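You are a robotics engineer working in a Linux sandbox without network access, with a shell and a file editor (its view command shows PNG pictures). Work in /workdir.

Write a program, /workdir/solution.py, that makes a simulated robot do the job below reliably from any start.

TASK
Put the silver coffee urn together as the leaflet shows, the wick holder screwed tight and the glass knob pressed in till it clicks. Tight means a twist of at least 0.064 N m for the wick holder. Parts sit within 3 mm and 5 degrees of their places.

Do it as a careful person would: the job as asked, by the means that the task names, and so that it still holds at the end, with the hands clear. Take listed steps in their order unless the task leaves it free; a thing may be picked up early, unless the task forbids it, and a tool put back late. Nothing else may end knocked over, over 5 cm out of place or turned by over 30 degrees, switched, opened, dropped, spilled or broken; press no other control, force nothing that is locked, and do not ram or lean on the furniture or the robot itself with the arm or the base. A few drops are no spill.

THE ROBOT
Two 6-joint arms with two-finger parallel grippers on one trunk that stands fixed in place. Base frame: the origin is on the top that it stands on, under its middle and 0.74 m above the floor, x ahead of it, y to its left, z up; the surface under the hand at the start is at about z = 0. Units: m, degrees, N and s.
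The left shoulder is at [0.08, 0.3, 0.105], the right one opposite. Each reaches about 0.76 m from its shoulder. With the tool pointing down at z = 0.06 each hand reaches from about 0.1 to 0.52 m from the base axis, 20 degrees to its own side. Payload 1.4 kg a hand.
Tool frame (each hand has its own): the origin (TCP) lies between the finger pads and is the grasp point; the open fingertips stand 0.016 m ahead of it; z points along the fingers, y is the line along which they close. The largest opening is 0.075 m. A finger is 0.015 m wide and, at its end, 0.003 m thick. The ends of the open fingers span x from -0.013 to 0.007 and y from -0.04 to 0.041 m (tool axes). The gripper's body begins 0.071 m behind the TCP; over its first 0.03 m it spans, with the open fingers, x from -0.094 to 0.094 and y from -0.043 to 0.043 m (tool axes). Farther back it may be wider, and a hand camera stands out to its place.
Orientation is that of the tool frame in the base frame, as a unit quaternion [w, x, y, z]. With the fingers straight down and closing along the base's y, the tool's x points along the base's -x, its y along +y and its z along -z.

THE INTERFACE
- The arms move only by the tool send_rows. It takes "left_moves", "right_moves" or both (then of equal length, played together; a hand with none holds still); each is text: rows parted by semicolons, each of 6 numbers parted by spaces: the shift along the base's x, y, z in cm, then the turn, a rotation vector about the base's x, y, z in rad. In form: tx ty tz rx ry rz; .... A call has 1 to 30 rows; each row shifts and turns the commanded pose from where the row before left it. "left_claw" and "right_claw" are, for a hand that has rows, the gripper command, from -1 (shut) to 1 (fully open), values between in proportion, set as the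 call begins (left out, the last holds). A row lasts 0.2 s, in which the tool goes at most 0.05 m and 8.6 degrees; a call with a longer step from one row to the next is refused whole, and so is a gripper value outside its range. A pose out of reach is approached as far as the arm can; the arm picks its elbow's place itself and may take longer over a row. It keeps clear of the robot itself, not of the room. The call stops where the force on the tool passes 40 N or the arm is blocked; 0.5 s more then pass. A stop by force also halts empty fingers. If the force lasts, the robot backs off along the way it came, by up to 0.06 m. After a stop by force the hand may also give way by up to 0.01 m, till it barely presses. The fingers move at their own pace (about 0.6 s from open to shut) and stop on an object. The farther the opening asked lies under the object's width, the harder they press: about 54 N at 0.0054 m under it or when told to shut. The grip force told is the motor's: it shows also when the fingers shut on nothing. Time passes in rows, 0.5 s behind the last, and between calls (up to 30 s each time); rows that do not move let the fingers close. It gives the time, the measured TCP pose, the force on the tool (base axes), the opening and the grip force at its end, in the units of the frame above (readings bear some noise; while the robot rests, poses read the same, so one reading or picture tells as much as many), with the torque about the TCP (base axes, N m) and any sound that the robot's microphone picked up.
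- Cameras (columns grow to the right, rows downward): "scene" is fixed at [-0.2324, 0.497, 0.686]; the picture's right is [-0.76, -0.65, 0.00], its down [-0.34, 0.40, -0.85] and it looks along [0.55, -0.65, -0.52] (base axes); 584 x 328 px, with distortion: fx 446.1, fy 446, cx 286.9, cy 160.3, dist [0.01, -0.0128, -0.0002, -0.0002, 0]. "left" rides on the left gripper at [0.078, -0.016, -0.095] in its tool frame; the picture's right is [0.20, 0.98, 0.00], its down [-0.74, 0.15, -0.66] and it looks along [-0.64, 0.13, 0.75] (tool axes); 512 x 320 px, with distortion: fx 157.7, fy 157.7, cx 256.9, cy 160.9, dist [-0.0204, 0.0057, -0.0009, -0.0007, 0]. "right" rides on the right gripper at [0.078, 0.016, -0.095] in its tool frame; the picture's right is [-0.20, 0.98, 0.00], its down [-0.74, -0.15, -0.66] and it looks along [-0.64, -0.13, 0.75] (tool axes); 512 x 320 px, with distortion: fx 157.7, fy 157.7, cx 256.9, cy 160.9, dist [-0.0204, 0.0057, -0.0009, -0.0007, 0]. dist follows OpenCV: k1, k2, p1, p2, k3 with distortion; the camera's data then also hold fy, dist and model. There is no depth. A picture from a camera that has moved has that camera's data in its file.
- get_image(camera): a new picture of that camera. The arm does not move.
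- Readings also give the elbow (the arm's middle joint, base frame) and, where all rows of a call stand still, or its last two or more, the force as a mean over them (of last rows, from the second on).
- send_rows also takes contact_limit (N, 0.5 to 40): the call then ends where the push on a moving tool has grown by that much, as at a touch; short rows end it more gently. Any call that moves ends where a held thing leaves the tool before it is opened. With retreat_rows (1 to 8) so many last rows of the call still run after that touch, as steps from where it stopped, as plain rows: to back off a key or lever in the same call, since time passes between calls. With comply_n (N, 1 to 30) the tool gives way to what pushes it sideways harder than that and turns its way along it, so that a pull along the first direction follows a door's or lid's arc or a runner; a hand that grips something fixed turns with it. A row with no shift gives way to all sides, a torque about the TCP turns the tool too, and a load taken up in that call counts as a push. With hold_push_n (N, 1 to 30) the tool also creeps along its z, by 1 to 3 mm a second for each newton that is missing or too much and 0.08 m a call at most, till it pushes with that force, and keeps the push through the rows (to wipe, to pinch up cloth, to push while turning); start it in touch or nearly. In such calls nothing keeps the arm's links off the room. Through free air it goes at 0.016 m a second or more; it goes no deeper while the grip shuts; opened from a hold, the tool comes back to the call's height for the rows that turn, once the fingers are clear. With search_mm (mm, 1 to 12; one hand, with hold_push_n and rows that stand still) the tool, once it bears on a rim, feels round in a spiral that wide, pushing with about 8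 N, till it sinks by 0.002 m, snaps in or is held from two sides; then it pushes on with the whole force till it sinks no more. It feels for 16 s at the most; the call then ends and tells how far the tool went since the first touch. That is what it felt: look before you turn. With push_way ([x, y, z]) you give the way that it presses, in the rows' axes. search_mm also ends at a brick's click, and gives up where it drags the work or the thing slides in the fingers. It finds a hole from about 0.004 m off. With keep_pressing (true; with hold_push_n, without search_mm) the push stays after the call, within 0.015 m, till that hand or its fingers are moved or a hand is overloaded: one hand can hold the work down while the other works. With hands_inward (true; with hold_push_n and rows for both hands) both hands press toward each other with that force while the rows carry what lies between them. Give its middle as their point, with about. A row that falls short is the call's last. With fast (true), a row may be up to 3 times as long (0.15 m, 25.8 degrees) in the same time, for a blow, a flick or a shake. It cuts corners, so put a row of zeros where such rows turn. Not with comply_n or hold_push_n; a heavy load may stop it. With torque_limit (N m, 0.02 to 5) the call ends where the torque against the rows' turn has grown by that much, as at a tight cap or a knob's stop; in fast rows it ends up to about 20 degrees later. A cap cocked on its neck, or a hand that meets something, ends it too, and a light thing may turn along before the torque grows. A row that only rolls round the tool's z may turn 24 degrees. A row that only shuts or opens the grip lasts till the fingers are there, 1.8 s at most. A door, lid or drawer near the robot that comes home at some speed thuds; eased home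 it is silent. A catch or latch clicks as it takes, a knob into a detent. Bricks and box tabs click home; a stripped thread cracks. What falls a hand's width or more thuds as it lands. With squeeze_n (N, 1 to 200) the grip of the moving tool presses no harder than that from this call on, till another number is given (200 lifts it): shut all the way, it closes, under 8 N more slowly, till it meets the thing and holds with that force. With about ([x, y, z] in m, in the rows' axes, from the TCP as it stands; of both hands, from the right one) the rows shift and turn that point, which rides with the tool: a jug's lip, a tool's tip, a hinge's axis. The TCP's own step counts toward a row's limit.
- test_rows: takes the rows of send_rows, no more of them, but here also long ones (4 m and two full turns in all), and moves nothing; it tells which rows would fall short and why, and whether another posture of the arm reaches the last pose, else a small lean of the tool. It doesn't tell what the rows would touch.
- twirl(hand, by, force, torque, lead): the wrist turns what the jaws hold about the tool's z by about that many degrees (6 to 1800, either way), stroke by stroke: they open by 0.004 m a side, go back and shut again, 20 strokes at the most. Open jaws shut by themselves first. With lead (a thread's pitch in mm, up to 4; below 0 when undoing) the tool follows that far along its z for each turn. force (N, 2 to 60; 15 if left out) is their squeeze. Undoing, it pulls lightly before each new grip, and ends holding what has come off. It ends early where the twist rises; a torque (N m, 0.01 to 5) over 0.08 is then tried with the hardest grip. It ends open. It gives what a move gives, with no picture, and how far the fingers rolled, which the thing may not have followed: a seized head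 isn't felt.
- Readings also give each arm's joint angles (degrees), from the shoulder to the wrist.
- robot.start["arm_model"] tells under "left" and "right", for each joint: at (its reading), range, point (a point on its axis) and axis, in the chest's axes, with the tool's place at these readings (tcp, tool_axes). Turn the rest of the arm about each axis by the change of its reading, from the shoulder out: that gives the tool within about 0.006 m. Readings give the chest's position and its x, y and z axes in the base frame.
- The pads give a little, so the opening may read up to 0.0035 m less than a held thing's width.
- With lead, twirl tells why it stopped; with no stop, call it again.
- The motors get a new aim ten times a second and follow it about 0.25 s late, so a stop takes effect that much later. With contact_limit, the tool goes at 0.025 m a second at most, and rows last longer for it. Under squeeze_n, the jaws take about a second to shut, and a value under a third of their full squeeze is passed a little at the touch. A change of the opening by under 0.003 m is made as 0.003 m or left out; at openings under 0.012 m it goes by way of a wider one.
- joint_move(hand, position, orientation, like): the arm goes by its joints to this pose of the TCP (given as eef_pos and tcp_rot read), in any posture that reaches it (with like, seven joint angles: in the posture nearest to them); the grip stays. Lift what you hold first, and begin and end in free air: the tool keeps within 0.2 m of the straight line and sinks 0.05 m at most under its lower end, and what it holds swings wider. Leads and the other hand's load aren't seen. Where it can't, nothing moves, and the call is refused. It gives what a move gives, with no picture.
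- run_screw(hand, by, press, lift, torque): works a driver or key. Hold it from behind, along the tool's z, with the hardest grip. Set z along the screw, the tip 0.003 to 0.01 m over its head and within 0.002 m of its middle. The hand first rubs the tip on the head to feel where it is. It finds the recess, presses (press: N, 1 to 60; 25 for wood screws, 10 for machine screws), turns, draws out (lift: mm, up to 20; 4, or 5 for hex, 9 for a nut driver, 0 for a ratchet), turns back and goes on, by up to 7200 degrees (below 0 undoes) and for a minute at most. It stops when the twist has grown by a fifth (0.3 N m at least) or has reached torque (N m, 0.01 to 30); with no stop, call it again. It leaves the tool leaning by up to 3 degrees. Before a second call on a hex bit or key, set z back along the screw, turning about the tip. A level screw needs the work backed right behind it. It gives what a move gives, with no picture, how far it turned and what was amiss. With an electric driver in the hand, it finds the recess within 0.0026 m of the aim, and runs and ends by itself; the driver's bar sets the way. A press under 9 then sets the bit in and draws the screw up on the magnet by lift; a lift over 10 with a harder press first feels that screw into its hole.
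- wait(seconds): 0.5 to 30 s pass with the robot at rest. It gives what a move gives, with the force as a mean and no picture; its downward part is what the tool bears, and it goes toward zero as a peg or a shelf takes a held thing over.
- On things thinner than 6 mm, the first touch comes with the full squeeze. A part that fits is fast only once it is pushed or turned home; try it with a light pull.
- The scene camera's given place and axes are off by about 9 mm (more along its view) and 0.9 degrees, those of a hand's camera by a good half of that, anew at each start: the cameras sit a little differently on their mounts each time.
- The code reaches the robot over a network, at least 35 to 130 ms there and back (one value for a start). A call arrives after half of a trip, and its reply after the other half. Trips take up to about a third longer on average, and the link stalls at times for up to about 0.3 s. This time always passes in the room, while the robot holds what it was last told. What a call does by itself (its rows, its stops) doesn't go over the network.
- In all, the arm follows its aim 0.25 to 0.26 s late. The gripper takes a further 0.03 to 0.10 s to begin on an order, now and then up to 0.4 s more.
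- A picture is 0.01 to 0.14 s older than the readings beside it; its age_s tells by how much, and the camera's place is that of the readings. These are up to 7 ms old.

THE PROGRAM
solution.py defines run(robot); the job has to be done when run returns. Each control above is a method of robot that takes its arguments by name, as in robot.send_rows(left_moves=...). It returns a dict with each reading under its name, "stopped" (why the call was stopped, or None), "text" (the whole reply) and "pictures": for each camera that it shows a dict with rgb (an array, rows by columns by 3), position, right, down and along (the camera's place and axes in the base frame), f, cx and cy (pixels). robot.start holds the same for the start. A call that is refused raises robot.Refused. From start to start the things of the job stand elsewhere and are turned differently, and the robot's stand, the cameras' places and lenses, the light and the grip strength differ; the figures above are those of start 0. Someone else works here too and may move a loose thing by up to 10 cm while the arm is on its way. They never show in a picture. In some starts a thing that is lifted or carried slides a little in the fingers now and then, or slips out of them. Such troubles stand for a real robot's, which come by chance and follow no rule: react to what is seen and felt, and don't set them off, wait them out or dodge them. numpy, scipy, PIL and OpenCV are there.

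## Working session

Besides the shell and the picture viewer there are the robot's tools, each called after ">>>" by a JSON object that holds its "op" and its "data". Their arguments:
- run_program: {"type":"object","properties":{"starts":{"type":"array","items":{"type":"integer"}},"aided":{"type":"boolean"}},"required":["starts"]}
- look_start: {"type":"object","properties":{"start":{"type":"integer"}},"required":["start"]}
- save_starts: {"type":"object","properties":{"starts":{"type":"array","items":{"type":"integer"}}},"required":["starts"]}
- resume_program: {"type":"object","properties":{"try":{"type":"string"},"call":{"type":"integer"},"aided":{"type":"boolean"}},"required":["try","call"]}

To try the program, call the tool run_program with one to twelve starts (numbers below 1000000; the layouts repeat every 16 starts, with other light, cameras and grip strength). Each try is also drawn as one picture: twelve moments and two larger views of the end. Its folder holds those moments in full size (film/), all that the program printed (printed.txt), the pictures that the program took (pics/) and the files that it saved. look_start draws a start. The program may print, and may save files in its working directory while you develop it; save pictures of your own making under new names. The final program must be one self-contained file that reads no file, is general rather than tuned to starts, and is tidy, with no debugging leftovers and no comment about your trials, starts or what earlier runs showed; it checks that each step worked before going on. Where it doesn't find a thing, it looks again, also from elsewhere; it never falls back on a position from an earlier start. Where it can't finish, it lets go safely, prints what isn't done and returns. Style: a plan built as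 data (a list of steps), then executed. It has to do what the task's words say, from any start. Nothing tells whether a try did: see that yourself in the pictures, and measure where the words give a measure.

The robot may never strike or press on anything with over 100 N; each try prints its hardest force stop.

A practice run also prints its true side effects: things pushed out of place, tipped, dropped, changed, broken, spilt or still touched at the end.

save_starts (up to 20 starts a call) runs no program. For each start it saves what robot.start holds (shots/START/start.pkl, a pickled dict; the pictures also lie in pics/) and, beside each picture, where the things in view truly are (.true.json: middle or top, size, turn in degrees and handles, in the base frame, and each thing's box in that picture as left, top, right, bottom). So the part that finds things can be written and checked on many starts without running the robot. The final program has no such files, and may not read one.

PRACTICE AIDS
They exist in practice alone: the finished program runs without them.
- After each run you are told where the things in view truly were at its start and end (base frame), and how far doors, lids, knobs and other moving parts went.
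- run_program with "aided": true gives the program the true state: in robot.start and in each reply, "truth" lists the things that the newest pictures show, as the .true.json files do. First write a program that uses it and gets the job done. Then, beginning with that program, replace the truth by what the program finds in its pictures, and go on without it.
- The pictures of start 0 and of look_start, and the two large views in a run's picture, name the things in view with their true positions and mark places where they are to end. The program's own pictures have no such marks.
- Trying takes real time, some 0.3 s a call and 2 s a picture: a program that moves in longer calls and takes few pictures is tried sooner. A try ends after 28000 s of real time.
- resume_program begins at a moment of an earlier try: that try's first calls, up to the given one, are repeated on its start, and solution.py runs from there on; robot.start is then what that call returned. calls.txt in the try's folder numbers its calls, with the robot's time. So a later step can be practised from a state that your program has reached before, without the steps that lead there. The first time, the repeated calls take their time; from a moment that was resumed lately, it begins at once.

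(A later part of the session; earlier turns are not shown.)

```bash
cd /workdir && ls -la . dev old && cat mk.sh && wc -l dev/*.py
```

```text
.:
total 396
drwxr-xr-x 10 agent agent  4096 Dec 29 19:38 .
drwxr-xr-x 22 root  root   4096 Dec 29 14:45 ..
drwxr-xr-x  2 agent agent  4096 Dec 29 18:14 __pycache__
-rw-r--r--  1 agent agent  1271 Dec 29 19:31 arm1.py
-rw-r--r--  1 agent agent  1061 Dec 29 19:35 arm2.py
-rw-r--r--  1 agent agent  1403 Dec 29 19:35 arm3.py
-rw-r--r--  1 agent agent  1177 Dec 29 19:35 arm4.py
-rw-r--r--  1 agent agent   815 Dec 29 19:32 cl.py
-rw-r--r--  1 agent agent   893 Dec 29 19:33 cl2.py
drwxr-xr-x  2 agent agent  4096 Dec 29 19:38 dev
-rw-r--r--  1 agent agent   370 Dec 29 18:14 ed.py
-rw-r--r--  1 agent agent   946 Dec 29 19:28 ev.py
-rw-r--r--  1 agent agent   952 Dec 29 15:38 fin.py
-rw-r--r--  1 agent agent  1055 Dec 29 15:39 fin2.py
-rw-r--r--  1 agent agent  2595 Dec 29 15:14 fitk.py
-rw-r--r--  1 agent agent   677 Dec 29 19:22 k1.py
-rw-r--r--  1 agent agent  3221 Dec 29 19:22 k2.py
-rw-r--r--  1 agent agent   737 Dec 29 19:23 k3.py
-rw-r--r--  1 agent agent  3573 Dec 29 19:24 k4.py
-rw-r--r--  1 agent agent  1026 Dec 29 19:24 k5.py
-rw-r--r--  1 agent agent   913 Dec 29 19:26 k6.py
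-rw-r--r--  1 agent agent   798 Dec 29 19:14 kd.py
-rw-r--r--  1 agent agent   825 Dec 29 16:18 kfit.py
-rw-r--r--  1 agent agent   728 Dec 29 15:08 kin0.py
-rw-r--r--  1 agent agent  1150 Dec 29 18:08 lf.py
-rwxr-xr-x  1 agent agent   244 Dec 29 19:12 lg.sh
-rw-r--r--  1 agent agent     0 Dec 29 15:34 log.txt
-rw-r--r--  1 agent agent  1031 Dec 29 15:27 lv.py
-rwxr-xr-x  1 agent agent   432 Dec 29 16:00 mk.sh
-rw-r--r--  1 agent agent   964 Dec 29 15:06 mont.py
-rw-r--r--  1 agent agent  2301 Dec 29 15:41 off.py
drwxr-xr-x  2 agent agent  4096 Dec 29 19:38 old
-rw-r--r--  1 agent agent   326 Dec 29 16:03 ov.py
drwxr-xr-x  2 agent agent  4096 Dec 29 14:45 pics
-rw-r--r--  1 agent agent  1420 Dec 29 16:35 plot.py
-rw-r--r--  1 agent agent  2702 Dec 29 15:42 prof.py
drwxr-xr-x 46 agent agent  4096 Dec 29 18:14 runs
-rw-r--r--  1 agent agent   722 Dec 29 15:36 rv.py
-rw-r--r--  1 agent agent  5552 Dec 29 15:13 sfm.py
drwxr-xr-x 18 agent agent  4096 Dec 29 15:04 shots
-rw-r--r--  1 agent agent  1135 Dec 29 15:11 showlog.py
-rw-r--r--  1 agent agent   629 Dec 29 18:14 sim.py
-rw-r--r--  1 agent agent 90575 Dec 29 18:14 solution.py
drwxr-xr-x  3 agent agent  4096 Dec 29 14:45 start0
-rw-r--r--  1 agent agent   697 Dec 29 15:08 t1.py
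-rw-r--r--  1 agent agent   519 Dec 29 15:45 t10.py
-rw-r--r--  1 agent agent  1378 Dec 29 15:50 t11.py
-rw-r--r--  1 agent agent  1388 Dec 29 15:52 t12.py
-rw-r--r--  1 agent agent   529 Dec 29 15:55 t13.py
-rw-r--r--  1 agent agent  2188 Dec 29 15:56 t14.py
-rw-r--r--  1 agent agent  1762 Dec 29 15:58 t15.py
-rw-r--r--  1 agent agent  2200 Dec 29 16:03 t16.py
-rw-r--r--  1 agent agent   983 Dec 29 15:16 t2.py
-rw-r--r--  1 agent agent   622 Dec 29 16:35 t20.py
-rw-r--r--  1 agent agent   419 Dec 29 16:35 t21.py
-rw-r--r--  1 agent agent   400 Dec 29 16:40 t22.py
-rw-r--r--  1 agent agent  1251 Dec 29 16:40 t23.py
-rw-r--r--  1 agent agent  1572 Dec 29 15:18 t3.py
-rw-r--r--  1 agent agent   614 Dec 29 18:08 t30.py
-rw-r--r--  1 agent agent   620 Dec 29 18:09 t31.py
-rw-r--r--  1 agent agent  1337 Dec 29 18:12 t32.py
-rw-r--r--  1 agent agent  1332 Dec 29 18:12 t33.py
-rw-r--r--  1 agent agent   592 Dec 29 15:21 t4.py
-rw-r--r--  1 agent agent   629 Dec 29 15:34 t5.py
-rw-r--r--  1 agent agent   394 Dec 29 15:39 t6.py
-rw-r--r--  1 agent agent  1013 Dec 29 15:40 t7.py
-rw-r--r--  1 agent agent  1401 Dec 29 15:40 t8.py
-rw-r--r--  1 agent agent   914 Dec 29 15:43 t9.py
-rw-r--r--  1 agent agent  2832 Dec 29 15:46 tune.py
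drwxr-xr-x  2 agent agent  4096 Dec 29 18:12 v
-rw-r--r--  1 agent agent  1399 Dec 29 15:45 vis.py
-rw-r--r--  1 agent agent  4224 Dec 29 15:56 yawdata.pkl
-rw-r--r--  1 agent agent   485 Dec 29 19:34 yw.py
-rw-r--r--  1 agent agent   547 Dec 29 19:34 yw2.py

dev:
total 216
drwxr-xr-x  2 agent agent  4096 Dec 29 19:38 .
drwxr-xr-x 10 agent agent  4096 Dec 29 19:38 ..
-rw-r--r--  1 agent agent 12423 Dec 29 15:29 atlas.py
-rw-r--r--  1 agent agent  8784 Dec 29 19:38 calib.py
-rw-r--r--  1 agent agent  1542 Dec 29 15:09 e1.py
-rw-r--r--  1 agent agent  1252 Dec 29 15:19 e2.py
-rw-r--r--  1 agent agent  2136 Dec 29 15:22 e3.py
-rw-r--r--  1 agent agent  1331 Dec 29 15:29 e4.py
-rw-r--r--  1 agent agent  1595 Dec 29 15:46 e5.py
-rw-r--r--  1 agent agent  2804 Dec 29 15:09 explore_base.py
-rw-r--r--  1 agent agent  6215 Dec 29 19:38 fit.py
-rw-r--r--  1 agent agent  4037 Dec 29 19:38 glass.py
-rw-r--r--  1 agent agent  1239 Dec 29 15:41 grip.py
-rw-r--r--  1 agent agent  8738 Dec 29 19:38 hand.py
-rw-r--r--  1 agent agent  5021 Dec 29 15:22 hand0.py
-rw-r--r--  1 agent agent  6515 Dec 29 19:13 harness.py
-rw-r--r--  1 agent agent   288 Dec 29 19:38 head.py
-rw-r--r--  1 agent agent 22600 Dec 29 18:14 job.py
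-rw-r--r--  1 agent agent 11988 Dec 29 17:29 job0.py
-rw-r--r--  1 agent agent  5925 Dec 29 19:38 kin.py
-rw-r--r--  1 agent agent  7456 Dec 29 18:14 plan.py
-rw-r--r--  1 agent agent  4954 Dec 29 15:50 scan.py
-rw-r--r--  1 agent agent 10417 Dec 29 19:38 scene.py
-rw-r--r--  1 agent agent  9879 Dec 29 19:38 shapes.py
-rw-r--r--  1 agent agent   335 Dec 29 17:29 x1.py
-rw-r--r--  1 agent agent  1111 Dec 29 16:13 x2.py
-rw-r--r--  1 agent agent  1197 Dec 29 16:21 x3.py
-rw-r--r--  1 agent agent   697 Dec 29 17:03 x4.py
-rw-r--r--  1 agent agent  1422 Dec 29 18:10 x5.py
-rw-r--r--  1 agent agent  3430 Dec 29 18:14 x6.py

old:
total 60
drwxr-xr-x  2 agent agent  4096 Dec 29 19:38 .
drwxr-xr-x 10 agent agent  4096 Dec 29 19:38 ..
-rw-r--r--  1 agent agent  8659 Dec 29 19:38 hand.py
-rw-r--r--  1 agent agent 22600 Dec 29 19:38 job.py
-rw-r--r--  1 agent agent  7456 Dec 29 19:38 plan.py
-rw-r--r--  1 agent agent  6113 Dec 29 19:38 scene.py
#!/bin/bash
# usage: mk.sh [-f] extra... -> solution.py ; -f = final (drops #LOG lines and the dev harness)
cd /workdir/dev; CORE="head kin calib grip shapes fit scan hand scene plan job"
if [ "$1" = "-f" ]; then for m in $CORE; do grep -v -e '#DEV$' -e '#LOG$' $m.py; done > /workdir/solution.py
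else for m in $CORE harness "$@"; do grep -v '#DEV$' $m.py; done > /workdir/solution.py; fi
python3 -m py_compile /workdir/solution.py
   232 dev/atlas.py
   168 dev/calib.py
    24 dev/e1.py
    30 dev/e2.py
    28 dev/e3.py
    21 dev/e4.py
    18 dev/e5.py
    45 dev/explore_base.py
   108 dev/fit.py
    65 dev/glass.py
    21 dev/grip.py
   197 dev/hand.py
    89 dev/hand0.py
    80 dev/harness.py
    12 dev/head.py
   448 dev/job.py
   231 dev/job0.py
   157 dev/kin.py
   142 dev/plan.py
    86 dev/scan.py
   185 dev/scene.py
   151 dev/shapes.py
     9 dev/x1.py
    16 dev/x2.py
    17 dev/x3.py
    12 dev/x4.py
    23 dev/x5.py
    43 dev/x6.py
  2658 total
```

```bash
cd /workdir/dev && cat head.py kin.py calib.py grip.py
```

```text
import copy
import heapq
import re
from collections import namedtuple
from itertools import product

import cv2
import numpy as np
from scipy import ndimage, sparse
from scipy.spatial import ConvexHull
from scipy.spatial.distance import cdist
from scipy.spatial.transform import Rotation
from head import *  #DEV

# ---------------------------------------------------------------- geometry
UP = np.array([0.0, 0.0, 1.0])
FINGERS_DOWN = np.diag([-1.0, 1.0, -1.0])


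def rot(axis, degrees):
    c, s = np.cos(np.radians(degrees)), np.sin(np.radians(degrees))
    if axis == "x":
        return np.array([[1, 0, 0], [0, c, -s], [0, s, c]])
    if axis == "y":
        return np.array([[c, 0, s], [0, 1, 0], [-s, 0, c]])
    return np.array([[c, -s, 0], [s, c, 0], [0, 0, 1]])


def from_rotvec(v):
    return Rotation.from_rotvec(v).as_matrix()


def to_rotvec(m):
    return Rotation.from_matrix(m).as_rotvec()


def unit(v):
    v = np.asarray(v, float)
    return v / np.linalg.norm(v)


def frame(rotation=None, origin=(0.0, 0.0, 0.0)):
    t = np.eye(4)
    if rotation is not None:
        t[:3, :3] = rotation
    t[:3, 3] = origin
    return t


def inverse(t):
    return frame(t[:3, :3].T, -t[:3, :3].T @ t[:3, 3])


def apply(t, points):
    return np.asarray(points) @ t[:3, :3].T + t[:3, 3]


def wrap(degrees):
    return (degrees + 180.0) % 360.0 - 180.0


def lifted(pose, height, way=UP):
    return frame(None, height * way) @ pose


def slant(a, b=np.eye(4)):
    """Degrees between the z axes of two poses."""
    return float(np.degrees(np.arccos(np.clip(a[:3, 2] @ b[:3, 2], -1, 1))))


def levelled(pose, up=UP):
    """The pose tipped about its origin until its z axis points up."""
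    axis = np.cross(pose[:3, 2], up)
    angle = np.arctan2(np.linalg.norm(axis), pose[:3, 2] @ up)
    return frame(from_rotvec(angle * unit(axis + 1e-12 * pose[:3, 0])) @ pose[:3, :3], pose[:3, 3])


def tool_axes(heading, pitch=0.0):
    """Fingers down, then raised by pitch toward the heading; the jaws close level."""
    return rot("z", heading) @ rot("y", -pitch) @ FINGERS_DOWN


# -------------------------------------------------------------- kinematics
SIDE = {"left": 1.0, "right": -1.0}
UPPER_ARM, FOREARM, WRIST_DROP = 0.264, np.array([0.245, 0.0, 0.06]), 0.074
WRIST_TO_TCP = np.array([-0.044, 0.0, -0.1663])
JOINT_RANGE = np.array([[-148, 148], [-88, 118], [2, 175], [-88, 88], [-88, 88], [-118, 118]], float)


def arm_base(hand):
    return np.array([0.06, 0.3 * SIDE[hand], 0.105])


def joints_of(reading, hand):
    a, s = reading[hand + "_joint angles"], SIDE[hand]
    return np.array([-s * a[0], a[1], a[3], a[4], s * (a[5] - 90.0), s * a[6]])


def links(hand, q):
    """Frames of shoulder, elbow, wrist pitch, wrist yaw, roll and tool."""
    shoulder = frame(rot("z", q[0]), arm_base(hand)) @ frame(rot("y", q[1]), (0.02, 0, 0))
    elbow = shoulder @ frame(rot("y", q[2] - 90), (0, 0, UPPER_ARM))
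    pitch = elbow @ frame(rot("y", q[3] - 90), FOREARM)
    yaw = pitch @ frame(rot("x", q[4]), (0, 0, -WRIST_DROP))
    roll = yaw @ frame(rot("z", q[5]))
    return shoulder, elbow, pitch, yaw, roll, roll @ frame(FINGERS_DOWN, WRIST_TO_TCP)


def forward(hand, q):
    return links(hand, q)[-1]


def solve_joints(hand, tool):
    """Joint angles for a tool pose, or None where the arm is too short."""
    roll = tool[:3, :3] @ FINGERS_DOWN
    wrist = tool[:3, 3] - roll @ WRIST_TO_TCP - arm_base(hand)
    heading = np.degrees(np.arctan2(wrist[1], wrist[0]))
    local = rot("z", -heading) @ roll
    lean = np.degrees(np.arctan2(local[0, 2], local[2, 2]))
    side = -np.degrees(np.arcsin(np.clip(local[1, 2], -1, 1)))
    spin = np.degrees(np.arctan2(local[1, 0], local[1, 1]))
    x, _, z = rot("z", -heading) @ wrist + WRIST_DROP * rot("y", lean)[:, 2] - (0.02, 0, 0)
    fore, span = np.linalg.norm(FOREARM), np.hypot(x, z)
    if not abs(UPPER_ARM - fore) + 0.02 < span < UPPER_ARM + fore - 0.004:
        return None
    shoulder = np.degrees(np.arctan2(x, z) - np.arccos((UPPER_ARM**2 + span**2 - fore**2) / (2 * UPPER_ARM * span)))
    bend = np.degrees(np.arccos((span**2 - UPPER_ARM**2 - fore**2) / (2 * UPPER_ARM * fore)))
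    elbow = bend + np.degrees(np.arctan2(FOREARM[2], FOREARM[0]))
    return np.array([heading, shoulder, elbow, lean - shoulder - elbow + 180, side, spin])


def tool_reading(reading, hand):
    w, x, y, z = reading[hand + "_tcp_rot"]
    return frame(Rotation.from_quat([x, y, z, w]).as_matrix(), reading[hand + "_eef_pos"])


def jacobian(hand, q, point):
    """Shift of a point on the hand (m) and turn of the hand (rad) for each degree of each joint."""
    shoulder, elbow, pitch, yaw, roll, _ = links(hand, q)
    origins = np.array([arm_base(hand)] + [f[:3, 3] for f in (shoulder, elbow, pitch, yaw, roll)])
    axes = np.array([UP, shoulder[:3, 1], elbow[:3, 1], pitch[:3, 1], yaw[:3, 0], roll[:3, 2]])
    return np.radians(np.vstack([np.cross(axes, point - origins).T, axes.T]))


def gravity_torques(hand, q, load):
    """Rough torque (N m) of the links' weight, and of a held load (kg, place in the tool frame), at each joint."""
    shoulder, elbow, pitch, yaw, roll, tool = links(hand, q)
    masses = [(1.2, apply(shoulder, (0, 0, 0.132))), (1.0, apply(elbow, (0.12, 0, 0.05))),
              (0.4, apply(pitch, (0, 0, -0.05))), (0.35, apply(yaw, (0, 0, -0.02))),
              (0.6, apply(roll, (-0.02, 0, -0.08))), (load[0], apply(tool, load[1]))]
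    torques = np.zeros(6)
    for i, (mass, place) in enumerate(masses):
        torques[:i + 2] += np.degrees(-9.81 * mass * jacobian(hand, q, place)[2, :i + 2])
    return torques


def pose_gap(a, b):
    """Shift and rotation vector, in base axes, that take pose b to pose a."""
    return np.r_[a[:3, 3] - b[:3, 3], to_rotvec(a[:3, :3] @ b[:3, :3].T)]


def motor_angles(reading, hand):
    """Joint angles, sharpened by the finer reading of the tool's pose."""
    q = joints_of(reading, hand)
    tool = forward(hand, q)
    weight = np.repeat([1 / 0.00012, 1 / 0.001], 3)
    j = jacobian(hand, q, tool[:3, 3]) * weight[:, None]
    gap = pose_gap(tool_reading(reading, hand), tool) * weight
    return q + np.linalg.solve(j.T @ j + np.eye(6) / 0.045**2, j.T @ gap)
from kin import *  #DEV

# ------------------------------------------------------------------ cameras
def camera_pose(picture):
    u, _, vt = np.linalg.svd(np.array([picture["right"], picture["down"], picture["along"]]).T)
    return frame(u @ vt, picture["position"])


class View:
    """A hand camera's picture, with the motors' state at the time."""

    def __init__(self, picture, arm, motors, flank, load, width):
        self.rgb = np.ascontiguousarray(picture["rgb"])
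        self.size = np.array(self.rgb.shape[1::-1])
        self.focal = np.array([picture["f"], picture.get("fy", picture["f"])], float)
        self.middle = np.array([picture["cx"], picture["cy"]], float) - 0.5
        self.dist = np.array(picture.get("dist", np.zeros(5)), float)
        self.arm, self.motors, self.flank, self.width = arm, motors, flank, width
        self.torques = gravity_torques(arm.name, motors, load)
        self.slack = np.zeros(6)
        self.hidden = np.zeros(self.rgb.shape[:2], bool)
        self.place()

    def place(self):
        self.joints = self.motors + self.arm.bend(self.torques, self.flank) + self.slack
        self.tool = self.arm.foot @ forward(self.arm.name, self.joints)
        self.pose = self.tool @ self.arm.mount

    def pixels(self, points):
        """Pixels of points given in the camera's frame; far outside the picture if behind it."""
        depth = np.maximum(points[..., 2], 1e-3)
        x, y = np.clip(points[..., 0] / depth, -9, 9), np.clip(points[..., 1] / depth, -9, 9)
        k1, k2, p1, p2, k3 = self.dist
        r2 = np.minimum(x * x + y * y, 4.5)
        radial = 1 + r2 * (k1 + r2 * (k2 + r2 * k3))
        u = x * radial + 2 * p1 * x * y + p2 * (r2 + 2 * x * x)
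        v = y * radial + p1 * (r2 + 2 * y * y) + 2 * p2 * x * y
        return np.stack([u, v], -1) * self.focal + self.middle

    def project(self, points):
        return self.pixels(apply(inverse(self.pose), points))

    def sees(self, pixels, border=2):
        inside = np.all((pixels >= border) & (pixels <= self.size - 1 - border), axis=-1)
        column, row = np.moveaxis(np.clip(np.rint(pixels), 0, self.size - 1).astype(int), -1, 0)
        return inside & ~self.hidden[row, column]


# --------------------------------------------------------- self-calibration
NO_LOAD = (0.0, (0.0, 0.0, 0.0))
OFFSET, MOUNT, SAG, PLAY, FOOT = (slice(k, k + 6) for k in range(0, 30, 6))
ARM_PRIOR = np.r_[np.zeros(12), 0, 0.045, 0.07, 0.28, 0.9, 0.55, 0.125, 0.02, 0.005, 0.02, 0.05, 0.025, np.zeros(6)]
ARM_SPREAD = np.r_[2, 0.6, 0.6, 2.5, 2, 3, 0.0035, 0.0025, 0.007, [0.006] * 3, 1e-4, 0.025, 0.03, 0.1, 0.3, 0.3, [0.025] * 6, [0.008] * 3, 0.005, 0.005, 1e-5]
JOINT_SLACK = np.array([0.04, 0.025, 0.025, 0.04, 0.05, 0.04])


class ArmModel:
    """What lies between the motors' readings and the true hand: offsets, sag, play and the camera's mount."""

    def __init__(self, name, start):
        self.name = name
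        self.drawn_mount = inverse(tool_reading(start, name)) @ camera_pose(start["pictures"][name])
        self.params = ARM_PRIOR.copy()

    @property
    def mount(self):
        error = self.params[MOUNT]
        return self.drawn_mount @ frame(from_rotvec(error[3:]), error[:3])

    @property
    def foot(self):
        error, base = self.params[FOOT], arm_base(self.name)
        return frame(from_rotvec(error[3:]), base + error[:3]) @ frame(None, -base)

    def bend(self, torques, flank):
        return self.params[OFFSET] + self.params[SAG] * torques - self.params[PLAY] * flank


def stereographic_rays(columns, rows):
    x, y = (columns - 300.0) / 480.0, (rows - 210.0) / 480.0
    return np.stack([2 * x, 2 * y, 1 - x * x - y * y], -1) / (1 + x * x + y * y)[..., None]


def landmarks(view):
    """Rays and descriptors of SIFT features, found on a projection that keeps shapes up to the picture's edge."""
    pixels = view.pixels(stereographic_rays(*np.meshgrid(np.arange(600.0), np.arange(420.0)))).astype(np.float32)
    grey = cv2.remap(cv2.cvtColor(view.rgb, cv2.COLOR_RGB2GRAY), pixels, None, cv2.INTER_CUBIC, None, cv2.BORDER_REPLICATE)
    usable = cv2.erode(np.uint8(view.sees(pixels)), np.ones((9, 9), np.uint8))
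    sift = cv2.SIFT_create(1200, contrastThreshold=0.012, enable_precise_upscale=True)
    keys, codes = sift.detectAndCompute(grey, usable)
    keep = [i for i, key in enumerate(keys) if key.size < 14]
    if not keep:
        return np.zeros((0, 3)), np.zeros((0, 128), np.float32)
    return stereographic_rays(*np.array([keys[i].pt for i in keep]).T), np.sqrt(codes / codes.sum(1, keepdims=True))[keep]


def pair_up(a, b):
    """Indices of descriptors that are clearly each other's best match."""
    if min(len(a), len(b)) < 10:
        return np.zeros((2, 0), int)
    likeness = a @ b.T
    rows, best = np.arange(len(a)), likeness.argmax(1)
    first, mutual = likeness[rows, best], likeness.argmax(0)[best] == rows
    likeness[rows, best] = 0
    rows = rows[mutual & (1 - first < 0.55 * (1 - likeness.max(1)))]
    return np.array([rows, best[rows]])


def epipolar_miss(a, b, baseline):
    """Angle (rad) by which two rays from the ends of a baseline fail to meet."""
    across_a, across_b = np.cross(baseline, a), np.cross(baseline, b)
    return np.sum(across_a * b, 1) / np.sqrt(np.sum(across_a**2 + across_b**2, 1) + 1e-8)


def calibrate(arms, views):
    """Fits the arms' models so that the rays to the same landmark meet; returns the points where they do."""
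    marks = [landmarks(view) for view in views]
    ends, rays = [], []
    for i, j in zip(*np.triu_indices(len(views), 1)):
        gap = pose_gap(views[i].pose, views[j].pose)
        if np.linalg.norm(gap[:3]) > 0.015 and views[i].pose[:3, 2] @ views[j].pose[:3, 2] > 0.3:
            first, second = pair_up(marks[i][1], marks[j][1])
            if len(first) >= 12:
                ends.append(np.tile([i, j], (len(first), 1)))
                rays.append(np.stack([marks[i][0][first], marks[j][0][second]], 1))
    if not ends:
        return np.zeros((0, 3))
    ends, rays = np.vstack(ends), np.vstack(rays)
    width, count = len(ARM_PRIOR), len(views)
    owner = np.array([arms.index(view.arm) for view in views])
    firmness = np.concatenate([ARM_SPREAD] * len(arms) + [JOINT_SLACK] * count)**-2.0
    columns = (6 * ends[:, :, None] + np.arange(6)).ravel()
    for scale in (0.03, 0.02, 0.012, 0.008, 0.005, 0.004, 0.003, 0.002, 0.002, 0.0015, 0.0015, 0.0015):
        poses = np.array([view.pose for view in views])[ends]
        a, b = np.einsum("nkij,nkj->kni", poses[..., :3, :3], rays)
        baseline = poses[:, 1, :3, 3] - poses[:, 0, :3, 3]
        miss = epipolar_miss(a, b, baseline)
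        slopes = np.zeros((len(miss), 12))
        for k, nudge in enumerate(1e-6 * np.eye(3)):
            slopes[:, 6 + k] = (epipolar_miss(a, b, baseline + nudge) - miss) / 1e-6
            slopes[:, 3 + k] = (epipolar_miss(a + np.cross(nudge, a), b, baseline) - miss) / 1e-6
            slopes[:, 9 + k] = (epipolar_miss(a, b + np.cross(nudge, b), baseline) - miss) / 1e-6
        slopes[:, :3] = -slopes[:, 6:9]
        weight = 1 / (1 + (miss / (2 * scale))**2) / (2 * scale)
        by_pose = sparse.csr_matrix(((slopes * weight[:, None]).ravel(), columns, 12 * np.arange(len(miss) + 1)), (len(miss), 6 * count))
        chain = np.zeros((6 * count, len(firmness)))
        for k, view in enumerate(views):
            eye = apply(inverse(view.arm.foot), view.pose[:3, 3])
            j = jacobian(view.arm.name, view.joints, eye)
            own = chain[6 * k:6 * k + 6, owner[k] * width:(owner[k] + 1) * width]
            own[:, OFFSET], own[:, SAG], own[:, PLAY] = j, j * view.torques, -j * view.flank
            own[:, MOUNT] = np.kron(np.eye(2), view.pose[:3, :3])
            own[:, FOOT] = np.eye(6)
            own[:3, FOOT][:, 3:] = np.cross(np.eye(3), eye - arm_base(view.arm.name)).T
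            chain[6 * k:6 * k + 6, len(arms) * width + 6 * k:][:, :6] = j
        drift = np.concatenate([arm.params - ARM_PRIOR for arm in arms] + [view.slack for view in views])
        info = chain.T @ (by_pose.T @ by_pose).toarray() @ chain + np.diag(firmness)
        change = -np.linalg.solve(info, chain.T @ (by_pose.T @ (miss * weight)) + firmness * drift)
        for k, arm in enumerate(arms):
            arm.params += change[k * width:(k + 1) * width]
        for view, slack in zip(views, change[len(arms) * width:].reshape(-1, 6)):
            view.slack += slack
            view.place()
    across = np.cross(a, b)
    parallax = np.sum(across**2, 1)
    distance = np.sum(np.cross(baseline, b) * across, 1) / (parallax + 1e-9)
    sound = (np.abs(miss) < 0.003) & (parallax > 0.04) & (distance > 0.05) & (distance < 0.7)
    return poses[sound, 0, :3, 3] + distance[sound, None] * a[sound]
from calib import *  #DEV

# ------------------------------------------------------------ gripper shape
FINGER_SECTIONS = np.array([[16, -6, 6, 2.5], [8, -12, 7, 3], [-10, -22, 7, 5.5], [-52, -60, 9, 22], [-72, -85, 10, 24]]) / 1000
PALM = np.array([[x, y, z] for x, y in ((-0.094, -0.045), (-0.094, 0.045), (0.012, -0.045), (0.012, 0.045), (0.029, -0.033), (0.029, 0.033))
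                 for z in (-0.071, -0.101)])


def finger_corners(width, side):
    """Corners of the finger's cross-sections, from the tip up, in the tool's frame."""
    return np.array([[[x, side * (width / 2 + y), z] for x in (far, near) for y in (0, thick)]
                     for z, far, near, thick in FINGER_SECTIONS])


def gripper_mask(view):
    mask, to_camera = np.zeros(view.rgb.shape[:2], np.uint8), inverse(view.arm.mount)
    solids = [PALM] + [corners[k:k + 2].reshape(-1, 3) for corners in (finger_corners(view.width, -1), finger_corners(view.width, 1))
                       for k in range(len(FINGER_SECTIONS) - 1)]
    for solid in solids:
        cv2.fillConvexPoly(mask, cv2.convexHull(np.int32(16 * view.pixels(apply(to_camera, solid)))), 1, shift=4)
    return cv2.dilate(mask, cv2.getStructuringElement(cv2.MORPH_ELLIPSE, (7, 7))) > 0
```

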